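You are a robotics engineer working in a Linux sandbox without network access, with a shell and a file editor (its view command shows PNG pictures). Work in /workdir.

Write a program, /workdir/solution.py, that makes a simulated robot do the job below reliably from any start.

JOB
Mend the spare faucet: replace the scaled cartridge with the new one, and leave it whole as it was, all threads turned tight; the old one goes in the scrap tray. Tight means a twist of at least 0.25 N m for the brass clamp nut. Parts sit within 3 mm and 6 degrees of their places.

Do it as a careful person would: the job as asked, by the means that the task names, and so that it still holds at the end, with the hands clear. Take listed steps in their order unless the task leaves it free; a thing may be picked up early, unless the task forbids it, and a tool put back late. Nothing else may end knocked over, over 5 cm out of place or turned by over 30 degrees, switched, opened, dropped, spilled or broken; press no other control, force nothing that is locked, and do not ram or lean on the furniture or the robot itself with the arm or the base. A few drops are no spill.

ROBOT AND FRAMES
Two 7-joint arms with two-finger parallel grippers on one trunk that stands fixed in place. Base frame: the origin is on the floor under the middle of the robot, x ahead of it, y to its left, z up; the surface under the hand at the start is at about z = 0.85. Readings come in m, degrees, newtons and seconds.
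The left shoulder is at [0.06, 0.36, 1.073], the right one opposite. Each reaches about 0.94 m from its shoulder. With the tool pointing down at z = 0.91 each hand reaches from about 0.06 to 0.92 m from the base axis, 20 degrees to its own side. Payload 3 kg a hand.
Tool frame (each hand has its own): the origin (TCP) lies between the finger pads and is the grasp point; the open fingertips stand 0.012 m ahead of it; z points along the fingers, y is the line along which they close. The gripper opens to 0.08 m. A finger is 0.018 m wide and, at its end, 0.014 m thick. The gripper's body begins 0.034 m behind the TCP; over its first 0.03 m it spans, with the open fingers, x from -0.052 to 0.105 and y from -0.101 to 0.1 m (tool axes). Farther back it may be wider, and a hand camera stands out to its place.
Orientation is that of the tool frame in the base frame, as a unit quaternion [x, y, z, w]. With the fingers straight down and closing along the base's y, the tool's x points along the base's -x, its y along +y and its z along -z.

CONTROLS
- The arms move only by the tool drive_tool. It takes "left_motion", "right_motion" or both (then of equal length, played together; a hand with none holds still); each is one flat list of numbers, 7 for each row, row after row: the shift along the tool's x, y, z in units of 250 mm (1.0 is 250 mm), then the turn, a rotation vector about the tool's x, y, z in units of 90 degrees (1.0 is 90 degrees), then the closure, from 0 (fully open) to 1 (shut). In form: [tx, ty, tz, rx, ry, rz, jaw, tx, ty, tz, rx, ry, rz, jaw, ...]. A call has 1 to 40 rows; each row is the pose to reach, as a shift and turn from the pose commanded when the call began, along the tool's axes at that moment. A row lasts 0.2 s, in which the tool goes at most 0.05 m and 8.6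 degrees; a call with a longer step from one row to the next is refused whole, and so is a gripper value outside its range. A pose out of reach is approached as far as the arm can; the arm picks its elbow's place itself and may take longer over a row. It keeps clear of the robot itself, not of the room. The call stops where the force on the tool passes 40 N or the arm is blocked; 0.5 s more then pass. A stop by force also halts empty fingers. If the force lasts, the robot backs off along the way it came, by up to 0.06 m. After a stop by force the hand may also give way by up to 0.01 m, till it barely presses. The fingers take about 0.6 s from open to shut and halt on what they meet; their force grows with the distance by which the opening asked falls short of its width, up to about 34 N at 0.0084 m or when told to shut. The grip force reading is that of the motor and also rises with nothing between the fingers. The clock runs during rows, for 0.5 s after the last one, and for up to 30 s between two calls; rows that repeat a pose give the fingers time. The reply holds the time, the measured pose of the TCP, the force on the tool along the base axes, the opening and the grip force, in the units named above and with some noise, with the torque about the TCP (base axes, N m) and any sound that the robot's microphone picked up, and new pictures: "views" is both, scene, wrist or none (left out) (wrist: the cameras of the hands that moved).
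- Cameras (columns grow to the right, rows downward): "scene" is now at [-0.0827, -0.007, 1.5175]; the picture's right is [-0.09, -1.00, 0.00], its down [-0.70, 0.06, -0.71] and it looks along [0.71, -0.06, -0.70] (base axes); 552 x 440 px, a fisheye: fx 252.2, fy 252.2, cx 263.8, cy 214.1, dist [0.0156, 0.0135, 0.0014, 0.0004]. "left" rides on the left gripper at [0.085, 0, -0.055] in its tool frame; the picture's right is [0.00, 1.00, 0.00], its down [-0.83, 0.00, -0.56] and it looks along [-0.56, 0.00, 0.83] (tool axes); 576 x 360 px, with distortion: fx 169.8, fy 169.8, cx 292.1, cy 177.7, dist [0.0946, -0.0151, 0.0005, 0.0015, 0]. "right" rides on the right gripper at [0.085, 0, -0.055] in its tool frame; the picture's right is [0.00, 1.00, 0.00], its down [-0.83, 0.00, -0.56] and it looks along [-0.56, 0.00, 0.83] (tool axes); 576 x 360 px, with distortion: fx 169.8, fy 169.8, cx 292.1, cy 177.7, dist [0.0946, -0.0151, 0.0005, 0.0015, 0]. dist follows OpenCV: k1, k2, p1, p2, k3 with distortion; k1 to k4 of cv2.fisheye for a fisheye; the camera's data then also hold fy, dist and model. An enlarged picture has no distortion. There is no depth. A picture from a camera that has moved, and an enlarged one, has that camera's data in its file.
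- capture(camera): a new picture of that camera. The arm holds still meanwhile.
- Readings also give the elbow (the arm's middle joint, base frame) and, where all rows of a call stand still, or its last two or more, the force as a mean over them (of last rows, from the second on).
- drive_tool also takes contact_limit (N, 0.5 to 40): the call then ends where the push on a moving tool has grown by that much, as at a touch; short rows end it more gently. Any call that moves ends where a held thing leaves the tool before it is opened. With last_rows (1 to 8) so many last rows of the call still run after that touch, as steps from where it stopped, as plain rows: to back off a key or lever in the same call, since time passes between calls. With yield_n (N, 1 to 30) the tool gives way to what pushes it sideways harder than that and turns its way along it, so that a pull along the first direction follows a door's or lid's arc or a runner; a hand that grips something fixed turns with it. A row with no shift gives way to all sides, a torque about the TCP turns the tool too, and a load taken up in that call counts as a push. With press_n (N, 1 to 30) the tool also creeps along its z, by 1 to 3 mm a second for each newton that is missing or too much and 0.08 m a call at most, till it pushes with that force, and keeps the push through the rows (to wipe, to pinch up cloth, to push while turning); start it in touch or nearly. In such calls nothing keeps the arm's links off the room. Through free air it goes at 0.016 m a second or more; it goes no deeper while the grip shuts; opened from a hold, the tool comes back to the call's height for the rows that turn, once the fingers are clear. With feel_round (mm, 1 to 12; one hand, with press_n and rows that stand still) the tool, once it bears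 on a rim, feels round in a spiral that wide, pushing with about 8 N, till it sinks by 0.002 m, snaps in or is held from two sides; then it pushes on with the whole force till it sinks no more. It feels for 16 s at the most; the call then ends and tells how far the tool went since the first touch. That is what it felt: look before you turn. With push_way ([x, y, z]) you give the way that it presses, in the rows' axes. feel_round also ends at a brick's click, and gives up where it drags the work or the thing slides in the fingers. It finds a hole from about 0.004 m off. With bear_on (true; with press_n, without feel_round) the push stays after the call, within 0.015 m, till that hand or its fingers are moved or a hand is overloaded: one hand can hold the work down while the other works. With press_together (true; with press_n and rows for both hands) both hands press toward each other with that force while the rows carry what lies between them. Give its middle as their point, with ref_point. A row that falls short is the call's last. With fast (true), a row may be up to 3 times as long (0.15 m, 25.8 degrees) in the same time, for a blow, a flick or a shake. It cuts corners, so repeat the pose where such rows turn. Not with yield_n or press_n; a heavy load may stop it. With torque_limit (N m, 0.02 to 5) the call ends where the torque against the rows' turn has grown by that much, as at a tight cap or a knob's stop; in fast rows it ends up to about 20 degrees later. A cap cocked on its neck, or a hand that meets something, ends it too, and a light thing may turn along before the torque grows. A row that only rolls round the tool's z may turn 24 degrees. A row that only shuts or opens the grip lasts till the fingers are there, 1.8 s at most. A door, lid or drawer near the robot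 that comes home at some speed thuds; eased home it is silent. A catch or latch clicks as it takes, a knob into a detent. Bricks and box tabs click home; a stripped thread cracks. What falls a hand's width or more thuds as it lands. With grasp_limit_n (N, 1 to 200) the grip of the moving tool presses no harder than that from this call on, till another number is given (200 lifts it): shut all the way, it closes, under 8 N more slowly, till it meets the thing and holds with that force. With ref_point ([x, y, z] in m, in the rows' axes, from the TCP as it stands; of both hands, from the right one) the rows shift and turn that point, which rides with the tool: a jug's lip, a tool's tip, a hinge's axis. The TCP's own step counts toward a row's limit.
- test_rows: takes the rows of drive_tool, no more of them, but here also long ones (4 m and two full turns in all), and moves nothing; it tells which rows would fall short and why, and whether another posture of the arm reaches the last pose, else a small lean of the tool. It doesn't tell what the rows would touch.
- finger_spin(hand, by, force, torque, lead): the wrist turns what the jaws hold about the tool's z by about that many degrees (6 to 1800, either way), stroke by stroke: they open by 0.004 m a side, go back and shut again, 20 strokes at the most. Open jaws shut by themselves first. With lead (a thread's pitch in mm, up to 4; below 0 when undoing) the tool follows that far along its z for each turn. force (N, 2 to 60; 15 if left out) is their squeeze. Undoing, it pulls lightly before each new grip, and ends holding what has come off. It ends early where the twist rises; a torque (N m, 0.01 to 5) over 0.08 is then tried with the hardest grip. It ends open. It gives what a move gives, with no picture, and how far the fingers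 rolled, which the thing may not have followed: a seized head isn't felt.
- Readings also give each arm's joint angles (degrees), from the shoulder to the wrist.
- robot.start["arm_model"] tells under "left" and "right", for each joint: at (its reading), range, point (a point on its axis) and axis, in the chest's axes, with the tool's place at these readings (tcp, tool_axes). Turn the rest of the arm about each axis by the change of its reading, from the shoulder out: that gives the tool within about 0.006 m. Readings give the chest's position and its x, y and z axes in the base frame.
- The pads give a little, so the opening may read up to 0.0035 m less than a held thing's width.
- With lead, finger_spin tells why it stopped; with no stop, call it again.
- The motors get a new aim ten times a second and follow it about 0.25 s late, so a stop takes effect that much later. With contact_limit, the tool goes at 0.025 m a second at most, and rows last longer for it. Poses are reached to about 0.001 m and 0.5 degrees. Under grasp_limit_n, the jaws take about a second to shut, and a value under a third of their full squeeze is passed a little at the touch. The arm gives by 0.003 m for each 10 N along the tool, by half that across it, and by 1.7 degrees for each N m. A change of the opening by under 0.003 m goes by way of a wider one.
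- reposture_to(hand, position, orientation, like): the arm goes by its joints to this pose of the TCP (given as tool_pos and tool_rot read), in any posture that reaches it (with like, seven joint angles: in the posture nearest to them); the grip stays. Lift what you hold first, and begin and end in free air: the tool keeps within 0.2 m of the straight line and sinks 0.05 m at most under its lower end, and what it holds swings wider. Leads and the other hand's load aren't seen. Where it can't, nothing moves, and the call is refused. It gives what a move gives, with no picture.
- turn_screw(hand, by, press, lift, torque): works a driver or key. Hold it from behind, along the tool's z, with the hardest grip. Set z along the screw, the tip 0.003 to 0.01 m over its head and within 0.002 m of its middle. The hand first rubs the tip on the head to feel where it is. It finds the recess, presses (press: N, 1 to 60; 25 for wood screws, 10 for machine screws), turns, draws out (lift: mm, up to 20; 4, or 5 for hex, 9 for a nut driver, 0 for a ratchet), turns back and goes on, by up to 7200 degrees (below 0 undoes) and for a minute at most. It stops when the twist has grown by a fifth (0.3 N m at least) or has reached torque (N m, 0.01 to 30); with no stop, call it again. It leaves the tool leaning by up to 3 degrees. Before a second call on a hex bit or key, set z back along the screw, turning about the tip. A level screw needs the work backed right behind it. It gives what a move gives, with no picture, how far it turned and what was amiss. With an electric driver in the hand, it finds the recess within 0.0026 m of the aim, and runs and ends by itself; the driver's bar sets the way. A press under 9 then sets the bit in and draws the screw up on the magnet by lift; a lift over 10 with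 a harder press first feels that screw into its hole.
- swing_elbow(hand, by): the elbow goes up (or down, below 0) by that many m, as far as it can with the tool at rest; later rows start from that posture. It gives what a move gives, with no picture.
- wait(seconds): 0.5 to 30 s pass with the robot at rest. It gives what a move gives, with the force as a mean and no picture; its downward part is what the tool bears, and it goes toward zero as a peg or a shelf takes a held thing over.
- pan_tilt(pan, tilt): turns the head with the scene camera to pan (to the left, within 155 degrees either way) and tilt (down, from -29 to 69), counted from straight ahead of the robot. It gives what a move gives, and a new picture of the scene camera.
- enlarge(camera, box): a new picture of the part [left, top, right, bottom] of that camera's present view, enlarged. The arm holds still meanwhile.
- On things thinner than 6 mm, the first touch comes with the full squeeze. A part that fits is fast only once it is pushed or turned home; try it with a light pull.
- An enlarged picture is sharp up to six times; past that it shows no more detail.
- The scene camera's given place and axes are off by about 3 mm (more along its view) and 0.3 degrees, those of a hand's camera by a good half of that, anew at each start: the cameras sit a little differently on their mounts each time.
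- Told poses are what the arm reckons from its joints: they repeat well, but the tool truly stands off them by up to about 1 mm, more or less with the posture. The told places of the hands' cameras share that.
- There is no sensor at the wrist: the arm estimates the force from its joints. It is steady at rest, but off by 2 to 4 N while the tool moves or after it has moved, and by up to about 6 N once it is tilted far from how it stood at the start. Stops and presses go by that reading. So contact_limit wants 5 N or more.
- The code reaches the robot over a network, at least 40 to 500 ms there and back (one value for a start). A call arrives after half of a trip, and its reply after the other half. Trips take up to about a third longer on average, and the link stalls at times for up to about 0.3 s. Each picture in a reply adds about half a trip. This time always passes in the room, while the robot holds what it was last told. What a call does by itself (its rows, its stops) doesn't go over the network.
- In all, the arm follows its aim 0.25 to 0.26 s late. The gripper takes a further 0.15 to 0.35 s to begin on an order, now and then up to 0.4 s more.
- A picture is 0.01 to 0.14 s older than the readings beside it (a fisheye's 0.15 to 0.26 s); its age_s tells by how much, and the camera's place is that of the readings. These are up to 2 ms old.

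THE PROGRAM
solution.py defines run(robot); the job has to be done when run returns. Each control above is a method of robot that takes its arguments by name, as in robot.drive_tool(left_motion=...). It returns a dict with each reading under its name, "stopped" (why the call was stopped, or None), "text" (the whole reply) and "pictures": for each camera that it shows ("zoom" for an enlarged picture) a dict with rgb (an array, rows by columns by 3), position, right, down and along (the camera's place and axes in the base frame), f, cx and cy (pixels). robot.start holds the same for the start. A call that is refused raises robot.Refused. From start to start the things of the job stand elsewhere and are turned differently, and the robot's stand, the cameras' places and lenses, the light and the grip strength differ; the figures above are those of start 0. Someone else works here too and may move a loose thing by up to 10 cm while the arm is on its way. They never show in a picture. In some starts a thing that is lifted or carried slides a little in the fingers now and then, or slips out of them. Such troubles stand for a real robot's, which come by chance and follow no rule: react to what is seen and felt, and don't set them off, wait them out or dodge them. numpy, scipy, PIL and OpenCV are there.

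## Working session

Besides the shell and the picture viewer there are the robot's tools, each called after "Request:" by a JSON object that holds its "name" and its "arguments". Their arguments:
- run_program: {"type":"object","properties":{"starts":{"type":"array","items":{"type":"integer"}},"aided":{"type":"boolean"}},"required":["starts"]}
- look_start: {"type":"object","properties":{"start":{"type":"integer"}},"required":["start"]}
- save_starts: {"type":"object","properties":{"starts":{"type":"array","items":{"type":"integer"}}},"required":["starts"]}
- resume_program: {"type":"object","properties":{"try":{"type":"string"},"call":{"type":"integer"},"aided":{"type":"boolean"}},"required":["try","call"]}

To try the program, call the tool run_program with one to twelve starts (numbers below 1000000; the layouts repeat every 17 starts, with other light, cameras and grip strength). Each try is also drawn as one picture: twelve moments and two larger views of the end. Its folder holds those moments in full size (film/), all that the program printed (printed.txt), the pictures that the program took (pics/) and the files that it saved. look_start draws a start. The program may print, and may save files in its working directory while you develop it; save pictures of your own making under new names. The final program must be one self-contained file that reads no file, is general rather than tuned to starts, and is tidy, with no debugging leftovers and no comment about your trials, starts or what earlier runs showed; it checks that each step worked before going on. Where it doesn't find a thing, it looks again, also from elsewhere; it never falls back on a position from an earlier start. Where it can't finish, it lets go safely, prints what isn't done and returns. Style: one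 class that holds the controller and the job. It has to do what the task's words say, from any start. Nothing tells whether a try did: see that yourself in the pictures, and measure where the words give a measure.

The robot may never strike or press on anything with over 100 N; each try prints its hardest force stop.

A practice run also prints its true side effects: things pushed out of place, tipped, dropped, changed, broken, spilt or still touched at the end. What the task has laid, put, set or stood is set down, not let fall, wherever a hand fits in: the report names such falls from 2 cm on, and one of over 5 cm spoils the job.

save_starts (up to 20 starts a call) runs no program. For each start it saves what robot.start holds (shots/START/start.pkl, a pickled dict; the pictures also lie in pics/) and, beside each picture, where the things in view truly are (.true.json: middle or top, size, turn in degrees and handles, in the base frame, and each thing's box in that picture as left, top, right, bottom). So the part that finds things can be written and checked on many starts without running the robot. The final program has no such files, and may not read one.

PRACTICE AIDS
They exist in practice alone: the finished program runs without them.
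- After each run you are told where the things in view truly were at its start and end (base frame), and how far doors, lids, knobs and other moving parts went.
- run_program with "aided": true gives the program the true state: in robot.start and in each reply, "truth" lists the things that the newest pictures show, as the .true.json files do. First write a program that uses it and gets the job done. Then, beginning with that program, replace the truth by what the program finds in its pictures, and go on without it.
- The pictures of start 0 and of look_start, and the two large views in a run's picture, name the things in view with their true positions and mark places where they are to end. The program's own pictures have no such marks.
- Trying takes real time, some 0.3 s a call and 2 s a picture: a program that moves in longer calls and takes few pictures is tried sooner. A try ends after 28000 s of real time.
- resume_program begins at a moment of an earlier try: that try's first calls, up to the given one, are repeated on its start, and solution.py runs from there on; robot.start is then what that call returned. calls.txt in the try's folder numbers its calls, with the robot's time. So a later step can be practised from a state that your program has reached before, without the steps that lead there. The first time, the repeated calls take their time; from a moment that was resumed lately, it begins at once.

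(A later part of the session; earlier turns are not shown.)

```bash
cd /workdir && sed -n 700,1120p solution.py
```

```text
    def wrist_play(self, hand):
        """How far the downward hand can still turn clockwise (below zero) and anticlockwise."""
        limits = np.add(self.robot.start["arm_model"][hand]["range"][6], (18, -18))
        return np.sort(SIDE[hand] * (limits - self.readings[f"{hand}_joint angles"][6]))

    def set_opening(self, hand, width):
        self.openings[hand] = min(width, WIDEST)
        self.drive(hand, [self.aims[hand]])

    def pass_over(self, hand, pose):
        """Go to a pose, as low as is safe over whatever stands in between."""
        steps = [self.aims[hand]] + self.line(hand, self.aims[hand], pose, 0.03)
        lifts = np.pad([self.lift_needed(hand, step) for step in steps], 1)
        route = steps[:1] + [raised(step, lifts[i:i + 3].max()) for i, step in enumerate(steps)] + [pose]
        self.drive(hand, [row for start, end in zip(route, route[1:]) for row in self.line(hand, start, end)])

    def rest(self, hand):
        if length(self.aims[hand][1] - REST[hand]) > 0.02:
            self.pass_over(hand, (pointing_down(-45 * SIDE[hand]), np.array(REST[hand])))

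    def travel(self, hand, pose):
        """Go to a pose with the other arm out of the way; an empty arm that has got twisted is straightened first."""
        self.rest(OTHER[hand])
        if hand not in self.held and np.abs(self.readings[f"{hand}_joint angles"])[[2, 4]].max() > 55:
            self.rest(hand)
            self.call("reposture_to", hand=hand, position=self.readings[f"{hand}_tool_pos"],
                      orientation=self.readings[f"{hand}_tool_rot"], like=self.robot.start[f"{hand}_joint angles"])
            self.aims[hand] = self.tool(hand)
        self.pass_over(hand, pose)

    def back_off(self, hand):
        self.move(hand, withdrawn(self.aims[hand], STANDOFF), 0.018)

    # Planning

    def set_mounted(self, names):
        self.mounted = names
        self.shapes[BODY] = build_shape(BODY, *names)

    def home(self, name):
        return raised(self.places[BODY], PARTS[name].home)

    def wrist(self, hand, pose):
        """Where the wrist lies on the tool's axis, and the offset from there to the end of the forearm."""
        centre = withdrawn(pose, 0.207)[1]
        return centre, 0.088 * unit(np.cross(pose[0][:, 2], np.cross(self.shoulders[hand] - centre, pose[0][:, 2])))

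    def reaches(self, hand, pose):
        """Whether an arm gets to a pose without flipping its wrist or coming near the other arm."""
        centre, offset = self.wrist(hand, pose)
        pointing_away = pose[0][:, 2] @ unit((pose[1] - self.shoulders[hand]) * [1, 1, 0])
        return (0.27 < length(centre + offset - self.shoulders[hand]) < 0.7 and pointing_away < 0.5
                and SIDE[hand] * centre[1] > -0.28 and length((centre - self.shoulders[OTHER[hand]])[:2]) > 0.36
                and abs(self.wrist_yaw(hand, pose)[1]) < 148)

    def hand_points(self, hand, pose, opening=None, loaded=True):
        """Points on the gripper and on what it holds."""
        finger = FINGER + LEFT * (opening or max(self.openings[hand], self.readings[f"{hand}_width"])) / 2
        points = [finger, finger * [1, -1, 1], HAND]
        if loaded and hand in self.held:
            points.append(outward(self.held[hand].pose, self.shapes[self.held[hand].name].points[::3]))
        return outward(pose, np.vstack(points))

    def clearance(self, hand, pose, opening=None, ignore=None):
        """Least distance of the hand, its load and its wrist from the things whose places are known."""
        points = self.hand_points(hand, pose, opening)
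        centre, offset = self.wrist(hand, pose)
        joints = np.array([centre + turn(pose[0][:, 2], angle) @ offset for angle in (-40, 0, 40)]
                          + [centre, withdrawn(pose, 0.14)[1]])
        radii = np.r_[np.zeros(len(points)), np.full(len(joints), 0.06)]
        points = np.vstack([points, joints])
        gaps = [distance_to(self.shapes[name], place, points) for name, place in self.places.items() if name != ignore]
        gaps.append(LEAFLET_FACE @ [on_grid(self.leaflet_gap, points), points[:, 2] - COUNTER] + (points[:, 2] > 1.18))
        return (np.min(gaps, axis=0) - radii).min()

    def lift_needed(self, hand, pose):
        """How far over a pose the hand and its load pass clear of everything on the counter."""
        least = max(COUNTER + HEADROOM - self.hand_points(hand, pose)[:, 2].min(), 0)
        lift = max(COUNTER + 0.3 - pose[1][2], 0)
        while lift > least and (gap := self.clearance(hand, raised(pose, lift)) - 0.018) > 0.002:
            lift = max(lift - gap, least)
        return lift

    def lowest_fit(self, hand, pose, opening, floor, beyond):
        """By how much a pose has to be raised for the fingers to clear a floor, and the gripper what lies beyond."""
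        heights = self.hand_points(hand, pose, opening, loaded=False)[:, 2]
        return max(0, floor + 0.003 - heights[:2 * len(FINGER)].min(), beyond + 0.005 - heights[2 * len(FINGER):].min())

    def clutter(self, hand, pose, opening):
        """How deep the gripper dips to the height of plates and the like where the counter is not bare."""
        points = self.hand_points(hand, pose, opening, loaded=False)
        dips = np.maximum(COUNTER + 0.026 - points[:, 2], 0) * (on_grid(self.room, points) == 0)
        return dips[2 * len(FINGER):].max() + 0.05 * dips.max()

    def try_grasp(self, name, hand, grip, skew, tool, spare):
        """A grasp worked out against the part and all that stands round it; None if it does not fit."""
        shape, pose = self.shapes[name], self.places[name]
        surface = outward(pose, shape.surface)
        floor = max(surface[:, 2].min(), COUNTER if on_grid(self.room, tool[1]) else DEEPEST)
        lift = self.lowest_fit(hand, tool, grip.width + spare, floor, np.clip(floor, COUNTER, COUNTER + 0.008))
        tool = raised(tool, lift)
        x, y, z = inward(tool, surface).T
        width = 2 * abs(y[(abs(x) < 0.0105) & (z < 0.013)]).max(initial=grip.width / 2)
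        opening = min(width + spare, WIDEST)
        if (lift > 0.011 or width > (WIDEST - 0.009 if skew else grip.width + 0.003)
                or distance_to(shape, pose, outward(tool, HAND)).min() < 0.004):
            return None
        gap = 1
        for way in (tool, withdrawn(tool, STANDOFF / 2), withdrawn(tool, STANDOFF),
                    raised(withdrawn(tool, STANDOFF), 0.05)):
            gap = min(gap, self.clearance(hand, way, opening, name) - 0.002 * (hand == "right"))
            if gap < 0.002 or not self.reaches(hand, way):
                return None
        if any(self.clearance(hand, tool, closing, name) < 0 for closing in np.arange(grip.width, opening, 0.006)):
            return None
        failures = sum(length(tool[1] - other[1]) < 0.012 and abs(tool[0][:, 1] @ other[0][:, 1]) > 0.95
                       for other in self.failed_grasps)
        risk = (4000 * max(0.012 - gap, 0) + 3000 * self.clutter(hand, tool, opening) + 1000 * (0.02 - spare)
                + 15000 * max(lift - 0.007, 0) + 0.02 * abs(self.wrist_yaw(hand, tool)[1]) + 150 * failures)
        slant = next(self.slants(hand, Record(name=name, pose=chain(invert(tool), pose)), opening)) * (name != OLD)
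        return Record(cost=risk + slant ** 1.5 / 9, hand=hand, tool=tool, opening=opening,
                      width=None if skew else grip.width)

    def plan_grasp(self, name, hands):
        """How to take a loose part so that it can be stood upright soonest; None if no hand gets at it."""
        rotation, options = self.places[name][0], []
        for grip, skew, tool in grasps(name, self.places[name]):
            tip = (UP if grip.tip is None or name == OLD or skew else rotation @ grip.tip) @ tool[0]
            upending = np.degrees(np.arctan2(-tip[0], -tip[2]))
            cost = (max(grip.cost, 250 * (skew > 0)) + 2 * skew + 0.3 * lean(-tool[0][:, 2])
                    + max(upending - 35, -55 - upending, 0) / 2 + abs(upending) / 2
                    + 8 * (name == LEVER) * length(tool[0][:, 1] - rotation[:, 1]) ** 0.5)
            options += [(cost + 40 * rank + 15000 * short, hand, grip, skew, withdrawn(tool, short), spare)
                        for rank, hand in enumerate(hands) for spare, short in ((0.02, 0), (0.012, 0), (0.009, 0.006))]
        best = None
        for cost, *option in sorted(options, key=itemgetter(0)):
            if best and cost > best.cost:
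                break
            plan = self.try_grasp(name, *option)
            if plan and (best is None or cost + plan.cost < best.cost):
                best = plan
                best.cost += cost
        return best

    def try_nudge(self, name, hand, tool, stroke):
        """Whether the shut fingers can come to a pose beside a part, push it by a stroke and leave again."""
        steps = [(tool[0], tool[1] + share * stroke) for share in np.linspace(0, 1, 7)]
        entry, leaving = ([withdrawn(step, share * STANDOFF) for share in (0, 0.3, 0.6, 1)] for step in steps[::6])
        return (all(self.reaches(hand, step) and self.clearance(hand, step, SHUT) > 0.003 for step in entry)
                and all(self.reaches(hand, step) and self.clearance(hand, step, SHUT, name) > 0.003
                        and self.clutter(hand, step, SHUT) < 0.002 for step in leaving + steps))

    def plan_nudge(self, name, hands):
        """How to slide a cornered part toward the open: the hand, its first pose and the stroke; else None."""
        def gaps(points):
            return np.min([distance_to(self.shapes[other], place, points)
                           for other, place in self.places.items() if other != name], axis=0)

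        def confinement(stroke):
            over = np.r_[(surface.mean(0) + stroke)[:2], COUNTER + 0.075]
            return (0.2 * length(stroke) + 0.3 * max(over[0] - self.places[BODY][1][0] + 0.04, 0)
                    + sum(unit(stroke) @ way > 0.8 for way in self.jammed_ways) - min(gaps(over), 0.05))

        surface = outward(self.places[name], self.shapes[name].surface)
        strokes = [distance * way for distance in (0.03, 0.055, 0.08) for way in circle(12) @ self.places[BODY][0].T]
        for stroke in sorted(strokes, key=confinement):
            if gaps(surface + np.linspace(0, stroke, 8)[1:, None]).min() > min(gaps(surface).min(), 0) - 0.002:
                for tool, hand in product(pushing_poses(surface, unit(stroke)), hands):
                    if self.try_nudge(name, hand, tool, stroke):
                        return hand, tool, stroke
        return None

    def way_out(self, hand):
        """The pose a little way off from which the hand and its load can rise most freely."""
        rotation, position = self.aims[hand]

        def freedom(shift):
            steps = [shift / 2] + [shift + UP * height for height in np.arange(0, 0.1, 0.015)]
            return min(0.004, *(self.clearance(hand, (rotation, position + step)) for step in steps))

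        asides = [way * out + UP * up for out, up in ((0.015, 0.025), (0.04, 0.012)) for way in circle(8)]
        return rotation, position + max([UP * 0.03] + asides * bool(position[2] < COUNTER + 0.09), key=freedom)

    def backwards(self, hand):
        """Whether the hand holds the lever upright, but with its handle toward the camera."""
        rotation = self.held[hand].pose[0]
        return self.held[hand].name == LEVER and rotation[0, 0] > 0 and lean(-rotation[:, 2]) < 30

    def standing(self, held, spot, yaw, slant=0):
        """Tool pose at which a held part touches a level surface with its axis over the spot."""
        rotation = carrying(held, yaw, slant)
        pose = chain((rotation, np.zeros(3)), held.pose)
        lowest = outward(pose, self.shapes[held.name].points)[:, 2].min()
        return rotation, spot - outward(pose, UP * PARTS[held.name].hold) * [1, 1, 0] - UP * lowest

    def slants(self, hand, held, opening):
        """The slants, least first, at which a held part meets a level surface before the gripper does."""
        for slant in PARTS[held.name].slants + LYING:
            tool = self.standing(held, np.zeros(3), 0, slant)
            if slant == LYING[-1] or not self.lowest_fit(hand, tool, opening, -0.0025, -0.0015):
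                yield slant

    def handiest_yaw(self, hand, spot, slant):
        """The yaw at which to let the held part go; a lying one is turned so that the left hand can lean over it."""
        held, present = self.held[hand], swing_and_yaw(self.aims[hand][0])[1]
        if slant not in LYING:
            return present + 180 * self.backwards(hand)
        tip = carrying(held, 0, slant) @ held.pose[0][:, 0 if held.name == LEVER else 2]
        to_shoulder = (self.shoulders["left"] - spot)[:2]
        middle, aside = heading(to_shoulder) - heading(tip), np.interp(length(to_shoulder), (0.36, 0.66), (130, 60))
        return max(middle - aside, middle + aside, key=lambda yaw: abs(wrap(yaw - present)))

    def plan_set_down(self, hand, spots, on_counter=True):
        """The least slant and the first of the spots, with a yaw, at which the held part can be let go; else None."""
        held, opening = self.held[hand], self.readings[f"{hand}_width"] + 0.022
        for slant, margin, spot in product(self.slants(hand, held, opening), (0.016, 0.006), spots):
            wanted = self.handiest_yaw(hand, spot, slant)
            for yaw in sorted(range(0, 360, 20), key=lambda yaw: abs(wrap(yaw - wanted))):
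                tool = self.standing(held, spot, yaw, slant)
                if not all(self.reaches(hand, way) for way in (tool, raised(tool, 0.1), withdrawn(tool, STANDOFF))):
                    continue
                points = self.hand_points(hand, tool, opening)
                if on_counter and on_grid(self.room, points[points[:, 2] < COUNTER + 0.026]).min() < margin / 2:
                    continue
                if all(self.clearance(hand, way, opening) > margin
                       for way in (tool, raised(tool, 0.04), raised(tool, 0.08), withdrawn(tool, STANDOFF))):
                    return spot, yaw, slant
        return None

    def free_spots(self, hands, goal, wanted):
        """Spots of bare counter that the hands reach; first those near the goal that have the room wanted."""
        room = np.minimum(self.room, 0.65 * (GRID[..., 0] - self.front_edge))
        for name in set(self.places) & set(PARTS):
            room = np.minimum(room, distance_to(self.shapes[name], self.places[name], GRID + UP * 0.02) - 0.015)
        usable = ((room > 0.026) & (GRID[..., 0] < self.places[BODY][1][0]))[::3, ::3]
        spots, room = GRID[::3, ::3][usable], room[::3, ::3][usable]
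        order = np.argsort(length(spots - goal) - 6 * np.minimum(room, wanted))
        return [spot for spot in spots[order] if all(0.36 < length((spot - self.shoulders[hand])[:2]) < 0.73
                                                     for hand in hands)][:150]

    def viewpoints(self, hand, target):
        """Clear tool poses from which the hand's camera sees a point, the closest first."""
        around = target + 0.025 * circle(6)
        present = swing_and_yaw(self.aims[hand][0])[1]
        for (distance, tilt), step in product(((0.175, 0), (0.22, 0), (0.3, 0), (0.28, 20)), range(1, 13)):
            rotation = pointing_down(present + 30 * (step // 2) * (-1) ** step, tilt)
            eye = target - distance * rotation @ self.mounts[hand][0][:, 2]
            tool = rotation, eye - rotation @ self.mounts[hand][1]
            faucet = self.places[BODY]
            if (self.reaches(hand, tool) and self.clearance(hand, tool, WIDEST) > 0.02
                    and exposed(self.shapes[BODY], inward(faucet, around), inward(faucet, eye)).mean() > 0.6):
                yield tool

    # Seeing

    def look(self, camera, target, half):
        """An enlarged view that takes in half (m) to each side of a point."""
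        lens = self.lenses[camera]
        seen = inward(chain(self.tool(camera), self.mounts[camera]) if camera in SIDE else camera_pose(lens), target)
        angles = np.arctan2(seen[:2], seen[2]) + np.arctan(half / length(seen)) * np.array([[-1], [1]])
        corners = (lens["cx"], lens["cy"]) + lens["f"] * np.tan(angles.clip(-1.2, 1.2))
        box = corners.clip(0, lens["rgb"].shape[1::-1]).astype(int).ravel().tolist()
        picture = self.call("enlarge", camera=camera, box=box)["pictures"]["zoom"]
        if camera not in SIDE:
            return make_view(picture, camera_pose(picture)[1], self.casts[camera])
        tool = chain(camera_pose(picture), invert(self.mounts[camera]))
        edge = self.readings[f"{camera}_width"] / 2
        blocks = [((0, side * (edge + y), z), size) for side in (-1, 1)
                  for y, z, size in ((0.007, 0, (0.011, 0.009, 0.013)), (0.018, -0.024, (0.013, 0.012, 0.012)))]
        gripper = Record(drums=[], bars=[((np.eye(3), np.array(middle)), np.array(size))
                                         for middle, size in blocks + [((0, 0, -0.07), (0.021, 0.1, 0.036))]])
        view = make_view(picture, camera_pose(picture)[1] + tool[0] @ self.mount_errors[camera], self.casts[camera],
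                         [(gripper, tool)])
        view.tool = tool
        return view

    def overview(self, lookout):
        """The counter as the head and, from above, the left hand see it."""
        self.openings["left"] = WIDEST
        self.travel("left", (pointing_down(0, -15), np.array(lookout)))
        middle = np.array([0.57, (lookout[1] + LOOKOUTS[0][1]) / 2, COUNTER])
        way = unit(middle - self.lenses["scene"]["position"])
        self.lenses.update(self.call("pan_tilt", pan=round(heading(way)), tilt=round(lean(way) - 90))["pictures"])
        views = [self.look("scene", middle, 0.44), self.look("left", [lookout[0] + 0.03, lookout[1], COUNTER], 0.34)]
        self.first_views.setdefault(lookout, views)
        return views

    def find_faucet(self):
        """Locate the faucet on its stand, and map the bare counter and the leaflet round it."""
        for lookout in LOOKOUTS:
            head, above = self.overview(lookout)
            for middle, yaw in dark_slabs(head):
                tool = pointing_down(0), middle + [-0.06, 0, 0.28]
                if not self.reaches("left", tool):
                    continue
                self.travel("left", tool)
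                view = self.look("left", middle + UP * 0.09, 0.12)
                turns = [turn(UP, yaw + flip + step) for flip in (0, 180) for step in (-6, -3, 0, 3, 6)]
                offset = np.multiply(SHAPES[BODY]["bars"][0][0], [0.001, 0.001, 0])
                mark, pose = search([view], self.shapes[BODY], [(way, middle - way @ offset) for way in turns],
                                    0.04, (0.01, 0.01, 0.003, 0, 0, 5), pitch=0.003)
                if mark > PASSABLE:
                    self.places[BODY] = pose[0], np.r_[pose[1][:2], COUNTER]
                    self.room = room_within(bare_counter(head) & bare_counter(above))
                    self.front_edge = GRID[self.room > 0][:, 0].min(initial=pose[1][0])
                    self.leaflet_gap = gap_to_leaflet(head, pose[1][0] + 0.05)
                    return
        raise RuntimeError("the faucet is not to be seen")

    def find_tray(self, hands=tuple(SIDE)):
        """Locate the scrap tray from above, searching the counter for it if it is not where it was."""
        sightings = (red_tray(view, 0.02) for lookout in LOOKOUTS for view in self.overview(lookout))
        for guesses in ([self.places.pop(TRAY, None)], sightings):
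            for _, middle in filter(None, guesses):
                for hand in hands:
                    way = unit((middle - self.shoulders[hand]) * [1, 1, 0])
                    tool = pointing_down(heading(way)), middle - 0.05 * way + UP * 0.2
                    if not self.reaches(hand, tool):
                        continue
                    self.openings[hand] = WIDEST
                    self.travel(hand, tool)
                    pose = red_tray(self.look(hand, middle, 0.15), 0.024)
                    if pose:
                        self.places[TRAY] = pose
                        return
        raise RuntimeError("the scrap tray is not to be seen")

    def calibrate(self):
        """Find how far the left camera sits off its told place, and how well it sees, from all round the faucet."""
        top = self.home(LEVER)[1] + UP * 0.02
        spout = heading(self.places[BODY][0][:, 0])
        self.travel("left", (pointing_down(spout), top + UP * STANDOFF))
        views = [self.look("left", top, 0.042)]
        for end in (0, 1):
            self.roll("left", self.wrist_play("left")[end] + (20, -20)[end])
            views.append(self.look("left", top, 0.042))
        self.face(spout)
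        self.move("left", (pointing_down(spout), top + UP * 0.005), 0.02)
        views.append(self.look("left", top - UP * 0.01, 0.042))
        self.back_off("left")
        for radius in (0.014, 0.002):
            poses = [raised(self.places[BODY], height) for height in (-0.004, 0, 0.004)]
            fits = [search([view], self.shapes[BODY], poses, radius, (0.005, 0.005, 0.005, 0, 0, 4)) for view in views]
            rows, gaps = [], []
            for view, (_, pose) in zip(views, fits):
                ray = unit(top - view.eye)
                trust = np.eye(3) - 0.7 * np.outer(ray, ray)
                rows.append(trust @ np.c_[AHEAD, LEFT, -view.tool[0]])
                gaps.append(trust @ (pose[1] - self.places[BODY][1]))
            rows, gaps = np.vstack(rows), np.concatenate(gaps)
            change = np.linalg.lstsq(rows, gaps, rcond=None)[0]
            self.places[BODY] = fits[0][1][0], self.places[BODY][1] + np.r_[change[:2], 0]
            self.mount_errors["left"] += change[2:]
            for view in views:
                view.eye = view.eye + view.tool[0] @ change[2:]
        marks = [mark for mark, _ in fits]
        if min(marks) < PASSABLE or abs(rows @ change - gaps).max() > 0.001:
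            self.mount_errors["left"][:] = 0
            raise RuntimeError("the views of the faucet do not agree")
        self.convincing = np.clip(0.66 * np.median(marks), PASSABLE, 0.5)

    def face(self, yaw):
        """Roll the left hand on the spot to a yaw."""
        aim = self.aims["left"]
        self.roll("left", self.wrist_yaw("left", (pointing_down(yaw), aim[1]))[0] - self.wrist_yaw("left", aim)[0])

    def fit_faucet(self, views, shape):
        return search(views, shape, [self.places[BODY]], 0.012, (0.005, 0.005, 0, 0, 0, 4), tries=3)

    def inspect(self, name):
        """Look at the top of the faucet from two sides: the named part's pose if it sits straight on it, else None."""
        below = [other for other in self.mounted if other != name]
        beneath, shape = build_shape(BODY, *below), self.shapes[name]
        for _ in range(2):
            spout = heading(self.places[BODY][0][:, 0])
            target = self.home(name)[1] + UP * PARTS[name].hold
            self.openings["left"] = WIDEST
            self.travel("left", (pointing_down(spout), target + UP * (STANDOFF + 0.01)))
            views = [self.look("left", target, 0.045)]
            self.face(spout - 100 * np.sign(self.wrist_yaw("left", self.aims["left"])[1]))
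            views.append(self.look("left", target, 0.045))
            self.face(spout)
            fits = [self.fit_faucet(views, stack) for stack in (beneath, build_shape(BODY, *below, name))]
            whole, faucet = max(fits, key=itemgetter(0))
            if whole > self.convincing:
                turned = [(turn(UP, yaw) @ faucet[0], faucet[1]) for yaw in range(-30, 31, 2)]
                self.places[BODY] = search(views, beneath, turned, 0, (0, 0, 0, 0, 0, 3))[1]
            for view in views:
                view.screens.append((beneath, self.places[BODY]))
            home = self.home(name)
            poses = [(turn(UP, yaw) @ home[0], home[1] + UP * height) for height in np.arange(0, 0.036, 0.0025)
                     for yaw in (range(-30, 31, 6) if name == LEVER else [0])]
            mark, pose = search(views, shape, poses, 0.006, (0.003, 0.003, 0.003, 5, 5, 5 * (name == LEVER)))
            if mark < self.convincing + 0.1:
                centred = home[0], home[1] - home[0] @ (PARTS[name].middle * [1, 1, 0])
                askew = hunt(views, name, shape, centred, 180, disc(0.036, 0.006, np.arange(-0.012, 0.055, 0.006)))
                mark, pose = askew if askew[0] > mark + 0.05 else (mark, pose)
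            if max(whole, mark) > self.convincing:
                straight = (mark > self.convincing and lean(pose[0][:, 2]) < 8
                            and length((pose[1] - home[1])[:2]) < 0.004
                            and (name != LEVER or pose[0][:, 0] @ home[0][:, 0] > 0.8))
                self.set_mounted(below + [name] if straight else below)
                if mark > self.convincing and not straight:
                    self.places[name] = pose
                return pose if straight else None
            self.find_faucet()
        raise RuntimeError("the top of the faucet does not look as it should")

    def in_hand(self, hand):
        """Measure how the held part sits between the fingers. False if the picture does not tell."""
        held, shape = self.held[hand], self.shapes[self.held[hand].name]
        view = self.look(hand, outward(chain(self.tool(hand), held.pose), UP * PARTS[held.name].hold), 0.042)
        expected = chain(view.tool, held.pose)
        mark, pose = search([view], shape, [expected], 0.005, (0.004, 0.004, 0.002, 1, 1 + 7 * (held.name == LEVER), 8),
                            view.tool[0][:, [0, 2, 1]], levels=(-0.003, 0, 0.003))
        if mark < self.convincing + 0.1:
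            slid = hunt([view], held.name, shape, expected, 36, disc(0.018, 0.006, np.arange(-3, 3) * 0.006))
            mark, pose = slid if slid[0] > max(mark, self.convincing) + 0.08 else (mark, pose)
        if mark > self.convincing:
            held.pose = chain(invert(view.tool), pose)
        return mark > self.convincing
```

```bash
cd /workdir && sed -n 1120,1572p solution.py
```

```text
        return mark > self.convincing

    def forget(self, name):
        """Give up a loose part's known place, and keep it only as a hint where to look."""
        place = self.places.pop(name)
        self.last_seen[name] = outward(place, PARTS[name].middle)
        return place

    def screens(self):
        return [(self.shapes[name], place) for name, place in self.places.items()]

    def confirm(self, hand, name):
        """Check from where the hand is that a loose part lies at its known place, and correct that place."""
        known = self.forget(name)
        view = self.look(hand, self.last_seen[name], 0.048)
        view.screens += self.screens()
        poses = [(turn(UP, yaw) @ known[0], known[1]) for yaw in (-6, 0, 6)]
        mark, pose = search([view], self.shapes[name], poses, 0.014,
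                            (0.005, 0.005, 0.003 * (hand == "right"), 1, 1, 6))
        if mark > self.convincing - 0.1:
            self.places[name] = pose
        return name in self.places

    def examine(self, name, target):
        """Look closely round a point from two sides for a part that may lie any way up; gives (agreement, pose)."""
        for hand in SIDE:
            tools = list(self.viewpoints(hand, target))
            seconds = [tool for most in (0.1, 0.6) for tool in tools if tool[0][:, 1] @ tools[0][0][:, 1] < most]
            if not seconds:
                continue
            self.openings[hand], views = WIDEST, []
            for tool in (tools[0], seconds[0]):
                self.travel(hand, tool)
                views.append(self.look(hand, target, 0.07))
            for other in set(self.places) & set(PARTS):
                if (length(outward(self.places[other], PARTS[other].middle) - target) < 0.06
                        and search(views, self.shapes[other], [self.places[other]], 0.002, ANY_WAY)[0] < PASSABLE):
                    self.forget(other)
            for view in views:
                view.screens += self.screens()
            return hunt(views, name, self.shapes[name], (np.eye(3), target - PARTS[name].middle), 180,
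                        disc(0.045, 0.006, np.arange(-4, 6) * 0.006))
        return 0, None

    def suspects(self, name, lookout):
        """Spots where the part's colour shows, or where the counter has changed since it was first seen."""
        evidence = 0
        for view, first in zip(self.overview(lookout), self.first_views[lookout]):
            now, shown = seen_from_above(view, view.tones, 0.018)
            change = now - seen_from_above(first, first.tones, 0.018)[0]
            signs = np.clip(length((change - np.median(change[shown], axis=0)) * [1, 2]) / 0.15 - 0.5, 0, 1)
            if PARTS[name].colour != PLAIN:
                signs = 0.3 * signs + 2 * seen_from_above(view, view.colours == PARTS[name].colour, 0.018)[0]
            for other in set(self.places) & set(PARTS):
                shown &= distance_to(self.shapes[other], self.places[other], GRID + UP * 0.018) > 0.022
            for height in np.arange(0.1, 0.18, 0.01):
                ray = unit(self.places[BODY][1] + UP * height - view.eye)
                shown &= length(np.cross(GRID + UP * 0.018 - view.eye, ray)) > 0.03
            evidence = evidence + cv2.GaussianBlur((signs * shown).astype(np.float32), (0, 0), 3.5)
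        behind, beside, _ = np.moveaxis(GRID - self.places[BODY][1], -1, 0)
        workplace = (behind > -0.38) & (behind < 0.15) & (beside > -0.55) & (beside < 0.3 - 0.6 * behind)
        return peaks(evidence * workplace * (self.leaflet_gap > -0.02), 0.15, 0.05, 4)

    def find(self, name):
        """Find a loose part, wherever on the counter or in the nooks of the faucet it has got to."""
        sightings, tried = [(0, None)], []
        for lookout, nooks in zip(LOOKOUTS, outward(self.places[BODY], NOOKS)):
            spots = self.suspects(name, lookout) + [self.last_seen.get(name)] * (name in self.last_seen)
            for target in [np.r_[spot[:2], COUNTER + 0.024] for spot in spots] + list(nooks):
                if sightings[-1][0] < self.convincing + 0.08 and all(length(target - other) > 0.03 for other in tried):
                    tried.append(target)
                    sightings.append(self.examine(name, target))
            mark, pose = max(sightings, key=itemgetter(0))
            if mark > self.convincing + (0.03 if lookout != LOOKOUTS[-1] else -0.08):
                self.places[name] = pose
                return
        raise RuntimeError(f"the {name} is nowhere to be seen")

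    def neighbours(self, name):
        """The loose parts still to be fitted that lie near another, the nearest first."""
        gaps = {other: length(self.places[other][1] - self.places[name][1])
                for other in set(self.places) - {name, OLD, BODY, TRAY}}
        return sorted((other for other in gaps if gaps[other] < 0.14), key=gaps.get)

    def locate(self, name):
        """Find a loose part unless its place is known, and then the parts that it may have knocked aside."""
        known = set(self.places)
        if name not in known:
            self.find(name)
            for other in self.neighbours(name) if self.failed_grasps else []:
                self.forget(other)
        for other in known - set(self.places):
            self.find(other)

    # Handling

    def grip(self, hand, name, pose, width):
        """Close on a part at a pose and check by the opening that it is held; a skewed grip has no set width."""
        opening = self.openings[hand]
        self.set_opening(hand, 0)
        least, most = (width - 0.004, width + 0.003) if width else (0.004, opening - 0.004)
        if not least < self.readings[f"{hand}_width"] < most:
            self.set_opening(hand, opening)
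            raise RuntimeError(f"the fingers did not close on the {name}")
        self.held[hand] = Record(name=name, width=width, pose=chain(invert(self.tool(hand)), pose))

    def release(self, hand):
        """Open the fingers a little; gives the pose in which the part was left."""
        pose = chain(self.tool(hand), self.held.pop(hand).pose)
        self.set_opening(hand, self.readings[f"{hand}_width"] + 0.018)
        return pose

    def approach(self, hand, tool, leeway):
        """Bring the open fingers round a part, ready to stop at a touch, which may leave them short by the leeway."""
        self.settle(hand, withdrawn(tool, 0.04))
        if self.move(hand, tool, 0.003, contact_limit=8) and length(self.tool(hand)[1] - tool[1]) > leeway:
            raise RuntimeError("the fingers met something on their way in")

    def nudge(self, name, hands):
        """Slide a cornered part toward the open with the shut fingers, if a hand can."""
        plan = self.plan_nudge(name, hands)
        if plan is None:
            return
        hand, tool, stroke = plan
        self.openings[hand] = SHUT
        self.travel(hand, withdrawn(tool, STANDOFF))
        if self.confirm(hand, name):
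            self.forget(name)
            self.approach(hand, tool, 0.008)
            if self.move(hand, (tool[0], self.aims[hand][1] + stroke), 0.003, contact_limit=8):
                self.jammed_ways.append(unit(stroke))
            self.back_off(hand)

    def make_room(self, name, hands):
        """Move a part that keeps the hands from another to a free spot. False if there is none."""
        for other in self.neighbours(name):
            place = self.places.pop(other)
            in_the_way = self.plan_grasp(name, hands) is not None
            self.places[other] = place
            if in_the_way and self.plan_grasp(other, ["left"]):
                self.set_down(self.pick(other, ["left"]))
                self.locate(other)
                return True
        return False

    def pick(self, name, hands):
        """Take a loose part up with the first of the hands that suits; gives that hand."""
        self.locate(name)
        plan, planned = self.plan_grasp(name, hands), self.places[name]
        if plan is None or self.misses > 1:
            self.misses = 0
            if plan or not self.make_room(name, hands):
                self.nudge(name, hands)
            self.places.pop(name, None)
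            raise RuntimeError(f"no hand could get at the {name}")
        hand, tool = plan.hand, plan.tool
        self.openings[hand] = plan.opening
        self.travel(hand, withdrawn(tool, STANDOFF))
        if not self.confirm(hand, name):
            raise RuntimeError(f"the {name} is no longer where it was")
        pose = self.places.pop(name)
        change = chain(pose, invert(planned))
        position = np.r_[outward(change, tool[1])[:2], tool[1][2]]
        self.failed_grasps.append(tool)
        self.misses += 1
        self.approach(hand, (turn(UP, heading(change[0][:, 0])) @ tool[0], position), 0.008)
        self.grip(hand, name, pose, plan.width)
        if self.move(hand, self.way_out(hand), 0.005, contact_limit=12):
            self.move(hand, (self.aims[hand][0], position), 0.005, contact_limit=12)
            self.release(hand)
            raise RuntimeError(f"the {name} is caught on something")
        self.failed_grasps, self.jammed_ways, self.misses = [], [], 0
        self.in_hand(hand)
        return hand

    def lower(self, hand, spot, yaw, slant):
        """Set the held part on a spot by touch and let go; one that was set upright is checked to have stayed there."""
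        name = self.held[hand].name
        self.travel(hand, raised(self.standing(self.held[hand], spot, yaw, slant), HEADROOM))
        measured = self.in_hand(hand)
        tool = self.standing(self.held[hand], spot, yaw, slant)
        under_hand = self.hand_points(hand, tool, loaded=False)[:, 2].min() - spot[2]
        if under_hand < -0.003 or length(rotation_vector(tool[0].T @ self.aims[hand][0])) > 12:
            raise RuntimeError(f"the {name} has turned in the fingers")
        if measured and self.move(hand, raised(tool, 0.014), 0.005, contact_limit=10):
            self.room = np.minimum(self.room, length(GRID - spot) - 0.03).clip(0)
            raise RuntimeError(f"something is in the way of the {name}")
        if not self.move(hand, raised(tool, -0.012 - under_hand), 0.002, contact_limit=5):
            raise RuntimeError(f"the {name} did not touch down")
        self.places[name] = self.release(hand)
        self.back_off(hand)
        if slant:
            self.forget(name)
        else:
            self.confirm(hand, name)

    def set_down(self, hand, next_hand="left"):
        """Put the held part on bare counter within reach of the next hand, as near upright as the grip allows."""
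        held = self.held[hand]
        spots = self.free_spots({hand, next_hand}, self.places[BODY if next_hand == "left" else TRAY][1],
                                0.045 if lean(-held.pose[0][:, 2]) < 20 else 0.08)
        plan = self.plan_set_down(hand, spots)
        if plan is None:
            raise RuntimeError(f"there is no room to set the {held.name} down")
        self.lower(hand, *plan)

    def let_go(self, hand):
        """Lower the held part straight down until it bears on something, and leave it there."""
        name, depth = self.held[hand].name, self.hand_points(hand, self.aims[hand])[:, 2].min() - DEEPEST
        if self.move(hand, raised(self.aims[hand], -depth - 0.005), 0.002, contact_limit=6):
            self.last_seen[name] = self.release(hand)[1]
            self.back_off(hand)

    def fetch(self, name):
        """Get a part into the left hand, gripped from above: off the faucet, or by way of the counter if need be."""
        seated = None if name in self.places else self.inspect(name)
        if seated:
            return self.pull_off(name, seated)
        for _ in range(6):
            hand = self.pick(name, ["left", "right"])
            held = self.held[hand]
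            square = held.width == PARTS[name].width and lean(-held.pose[0][:, 2]) < 15
            if hand == "left" and square and not self.backwards(hand):
                return
            self.set_down(hand)
        raise RuntimeError(f"the {name} cannot be brought upright")

    def pull_off(self, name, seated):
        """Grip the part on top of the faucet and draw it off, undoing its thread if it has one."""
        part = PARTS[name]
        yaw = heading((seated if name == LEVER else self.places[BODY])[0][:, 0])
        self.openings["left"] = part.width + 0.02
        self.approach("left", (pointing_down(yaw), outward(seated, UP * part.hold)), 0.003)
        if name == NUT:
            self.unscrew(seated)
        else:
            self.grip("left", name, seated, part.width)
            if self.move("left", raised(self.aims["left"], 0.012), 0.003, contact_limit=14):
                self.release("left")
                raise RuntimeError(f"the {name} does not come off")
        self.set_mounted(self.mounted[:-1])
        self.move("left", (self.aims["left"][0], self.home(NEW)[1] + UP * (0.085 + part.hold)), 0.012)
        self.in_hand("left")

    def regrip_nut(self, height, end):
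        """With open fingers, roll to one end of the wrist's range and grip the nut at a height over its seat."""
        nut = raised(self.home(NUT), height)
        self.roll("left", self.wrist_play("left")[end])
        self.settle("left", (pointing_down(swing_and_yaw(self.aims["left"][0])[1]), nut[1] + UP * PARTS[NUT].hold))
        self.grip("left", NUT, nut, PARTS[NUT].width)

    def unscrew(self, seated):
        """Undo the nut stroke by stroke under a light pull; ends holding it just clear of its thread."""
        height = max(seated[1][2] - self.home(NUT)[1][2], 0)
        for _ in range(10):
            self.regrip_nut(height, 0)
            stroke = self.wrist_play("left")[1]
            self.roll("left", stroke, THREAD_PITCH * stroke / 360, preload=0.0012,
                      torque_limit=0.45 if height > 0.001 else 1.2)
            height += THREAD_PITCH * (stroke - self.wrist_play("left")[1]) / 360 * (height < THREAD_LENGTH)
            if height > THREAD_LENGTH - 0.0004 and not self.move("left", raised(self.aims["left"], 0.012), 0.002,
                                                                 contact_limit=8):
                return
            self.release("left")
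        raise RuntimeError("the clamp nut does not come off its thread")

    def insert(self, name):
        """Lower the held part onto the faucet and push it home; the nut is left on the mouth of its thread."""
        rest = THREAD_LENGTH * (name == NUT)
        for _ in range(3):
            yaw = heading(self.places[BODY][0][:, 0])
            top = self.home(name)[1] + UP * PARTS[name].entry
            self.travel("left", self.standing(self.held["left"], top + UP * 0.05, yaw))
            mark, faucet = self.fit_faucet([self.look("left", top - UP * 0.008, 0.042)], self.shapes[BODY])
            if mark < self.convincing:
                self.set_down("left")
                self.find_faucet()
                raise RuntimeError("the faucet was not where it had been")
            self.places[BODY] = faucet
            if not self.in_hand("left"):
                raise RuntimeError(f"the {name} is not seen between the fingers")
            held = self.held["left"].pose
            rotation = carrying(self.held["left"], yaw)
            if name == LEVER:
                rotation = turn(UP, heading(faucet[0][:, 0]) - heading(rotation @ held[0][:, 0])) @ rotation
            tool = rotation, self.home(name)[1] + UP * rest - rotation @ held[1]
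            self.settle("left", raised(tool, PARTS[name].entry - rest + 0.008))
            self.snapped = False
            self.move("left", raised(tool, -0.003), 0.002, contact_limit=6)
            if self.tool("left")[1][2] > tool[1][2] + 0.007:
                self.drive("left", [self.aims["left"]], press_n=10, feel_round=3)
            if self.tool("left")[1][2] < tool[1][2] + 0.007:
                if name != NUT:
                    self.push(tool[1][2])
                if name in (NEW, NUT) or self.snapped:
                    self.release("left")
                    self.set_mounted(self.mounted + [name])
                    return
            self.move("left", raised(self.aims["left"], 0.05), 0.012)
        raise RuntimeError(f"the {name} does not go on")

    def push(self, level):
        """Press the held part down to just beyond a height of the tool, then ease off."""
        self.move("left", raised(self.aims["left"], level - 0.004 - self.aims["left"][1][2]), 0.0015, contact_limit=14)
        self.move("left", raised(self.aims["left"], self.tool("left")[1][2] - self.aims["left"][1][2]))

    def tighten(self, slack):
        """Turn the held nut on in short steps; gives the greatest twist read, less what the free hand reads."""
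        twists = []
        while len(twists) < 8 and max(twists, default=0) < TIGHT + 1.5 * TWIST_MARGIN:
            self.roll("left", -4)
            twists.append(self.readings["left_ft_torque"][2] - slack)
        return max(twists)

    def screw_down(self):
        """Run the nut down its thread stroke by stroke until it seats and takes more than the twist asked for."""
        height, slacks = THREAD_LENGTH, []
        for _ in range(10):
            slacks.append(self.readings["left_ft_torque"][2])
            self.regrip_nut(height, 1)
            stroke = self.wrist_play("left")[0] + 30
            sink, before = min(-THREAD_PITCH * stroke / 360, height), self.wrist_play("left")[1]
            seated = self.roll("left", stroke, -sink, preload=-0.001, torque_limit=0.3)
            height = max(height - THREAD_PITCH * (self.wrist_play("left")[1] - before) / 360, 0)
            twist = self.tighten(np.mean(slacks)) if seated and height < THREAD_PITCH else 0
            self.release("left")
            if twist > TIGHT + TWIST_MARGIN:
                print(f"The clamp nut took a twist of {twist:.2f} N m.")
                return
        raise RuntimeError("the clamp nut does not get tight")

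    def in_tray(self, name):
        self.locate(name)
        middle = inward(self.places[TRAY], outward(self.places[name], PARTS[name].middle))
        return (abs(middle) < (0.07, 0.05, 0.04)).all()

    def plan_tray(self, hand):
        spots = outward(self.places[TRAY], np.array(sorted(lattice((-45, 45), (-30, 30), (4, 4)), key=length)))
        return self.plan_set_down(hand, spots, on_counter=False)

    def free_hands(self, put_away):
        """After trouble: get clear of the work and put away whatever is still held."""
        for hand in SIDE:
            if hand in self.held and self.held[hand].name in self.mounted:
                self.release(hand)
            if self.lift_needed(hand, self.aims[hand]) > 0.02:
                clear = self.way_out(hand) if hand in self.held else withdrawn(self.aims[hand], STANDOFF)
                if self.reaches(hand, clear):
                    self.move(hand, clear, 0.012)
            if hand in self.held:
                put_away(hand)

    # The job: each step gives True once the pictures show that it is done.

    def survey(self, name):
        """Find the faucet, the tray and the spare, and stand the spare up while the counter is still clear."""
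        if not self.mount_errors["left"].any():
            self.find_faucet()
            self.calibrate()
            for lookout in LOOKOUTS[1:]:
                self.overview(lookout)
        if TRAY not in self.places:
            self.find_tray()
        self.locate(name)
        if lean(self.places[name][0][:, 2]) < 15:
            return True
        self.set_down(self.pick(name, ["left", "right"]))
        return False

    def take_off(self, name):
        self.fetch(name)
        self.set_down("left")
        self.locate(name)
        return True

    def scrap(self, name):
        """Set the part down in the tray, passing it over the counter to the hand that reaches there."""
        self.find_tray()
        hands = sorted(SIDE, key=lambda side: length(self.shoulders[side] - self.places[TRAY][1]))
        hand, seated = "left", None if name in self.places else self.inspect(name)
        if seated:
            self.pull_off(name, seated)
        elif self.in_tray(name) and not self.plan_grasp(name, hands):
            return True
        else:
            hand = self.pick(name, hands)
        plan = self.plan_tray(hand)
        if plan is None:
            self.set_down(hand, OTHER[hand])
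            return False
        self.lower(hand, *plan)
        self.find_tray([hand, OTHER[hand]])
        return self.in_tray(name)

    def is_home(self, name):
        pose = self.inspect(name)
        if pose is None:
            return False
        rotation, shift = chain(invert(self.home(name)), pose)
        return length(shift) < 0.002 and length(rotation_vector(rotation) * [1, 1, name == LEVER]) < 4

    def put_on(self, name):
        self.fetch(name)
        self.insert(name)
        if name == NUT:
            self.screw_down()
        self.back_off("left")
        return self.is_home(name)

    def persist(self, step, name):
        """Repeat a step until it is done, clearing the hands after each mishap."""
        for _ in range(12):
            try:
                if step(name):
                    return
            except RuntimeError as trouble:
                print(f"{trouble}; taking the step up again")
                self.recover()
        raise RuntimeError("too many attempts")

    def recover(self):
        for put_away in (self.set_down, self.set_down, self.set_down, self.let_go):
            try:
                self.free_hands(put_away)
            except RuntimeError as trouble:
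                print(trouble)
            if not self.held:
                return
        raise RuntimeError("the hands cannot be freed")

    def run(self):
        steps = [("find", self.survey, NEW)]
        steps += [("take off", self.take_off, name) for name in (LEVER, COVER, NUT)]
        steps += [("scrap", self.scrap, OLD)]
        steps += [("fit", self.put_on, name) for name in (NEW, NUT, COVER, LEVER)]
        try:
            while steps:
                self.persist(*steps[0][1:])
                steps.pop(0)
        except Exception as trouble:
            print(f"Stopped: {trouble}. Not done: " + ", ".join(f"{verb} the {name}" for verb, _, name in steps))
        try:
            self.recover()
            for hand in SIDE:
                self.rest(hand)
        except (RuntimeError, self.robot.Refused) as trouble:
            print(f"The hands are not clear: {trouble}")
        if not steps:
            print("The faucet is mended.")


def run(robot):
    FaucetRepair(robot).run()
```

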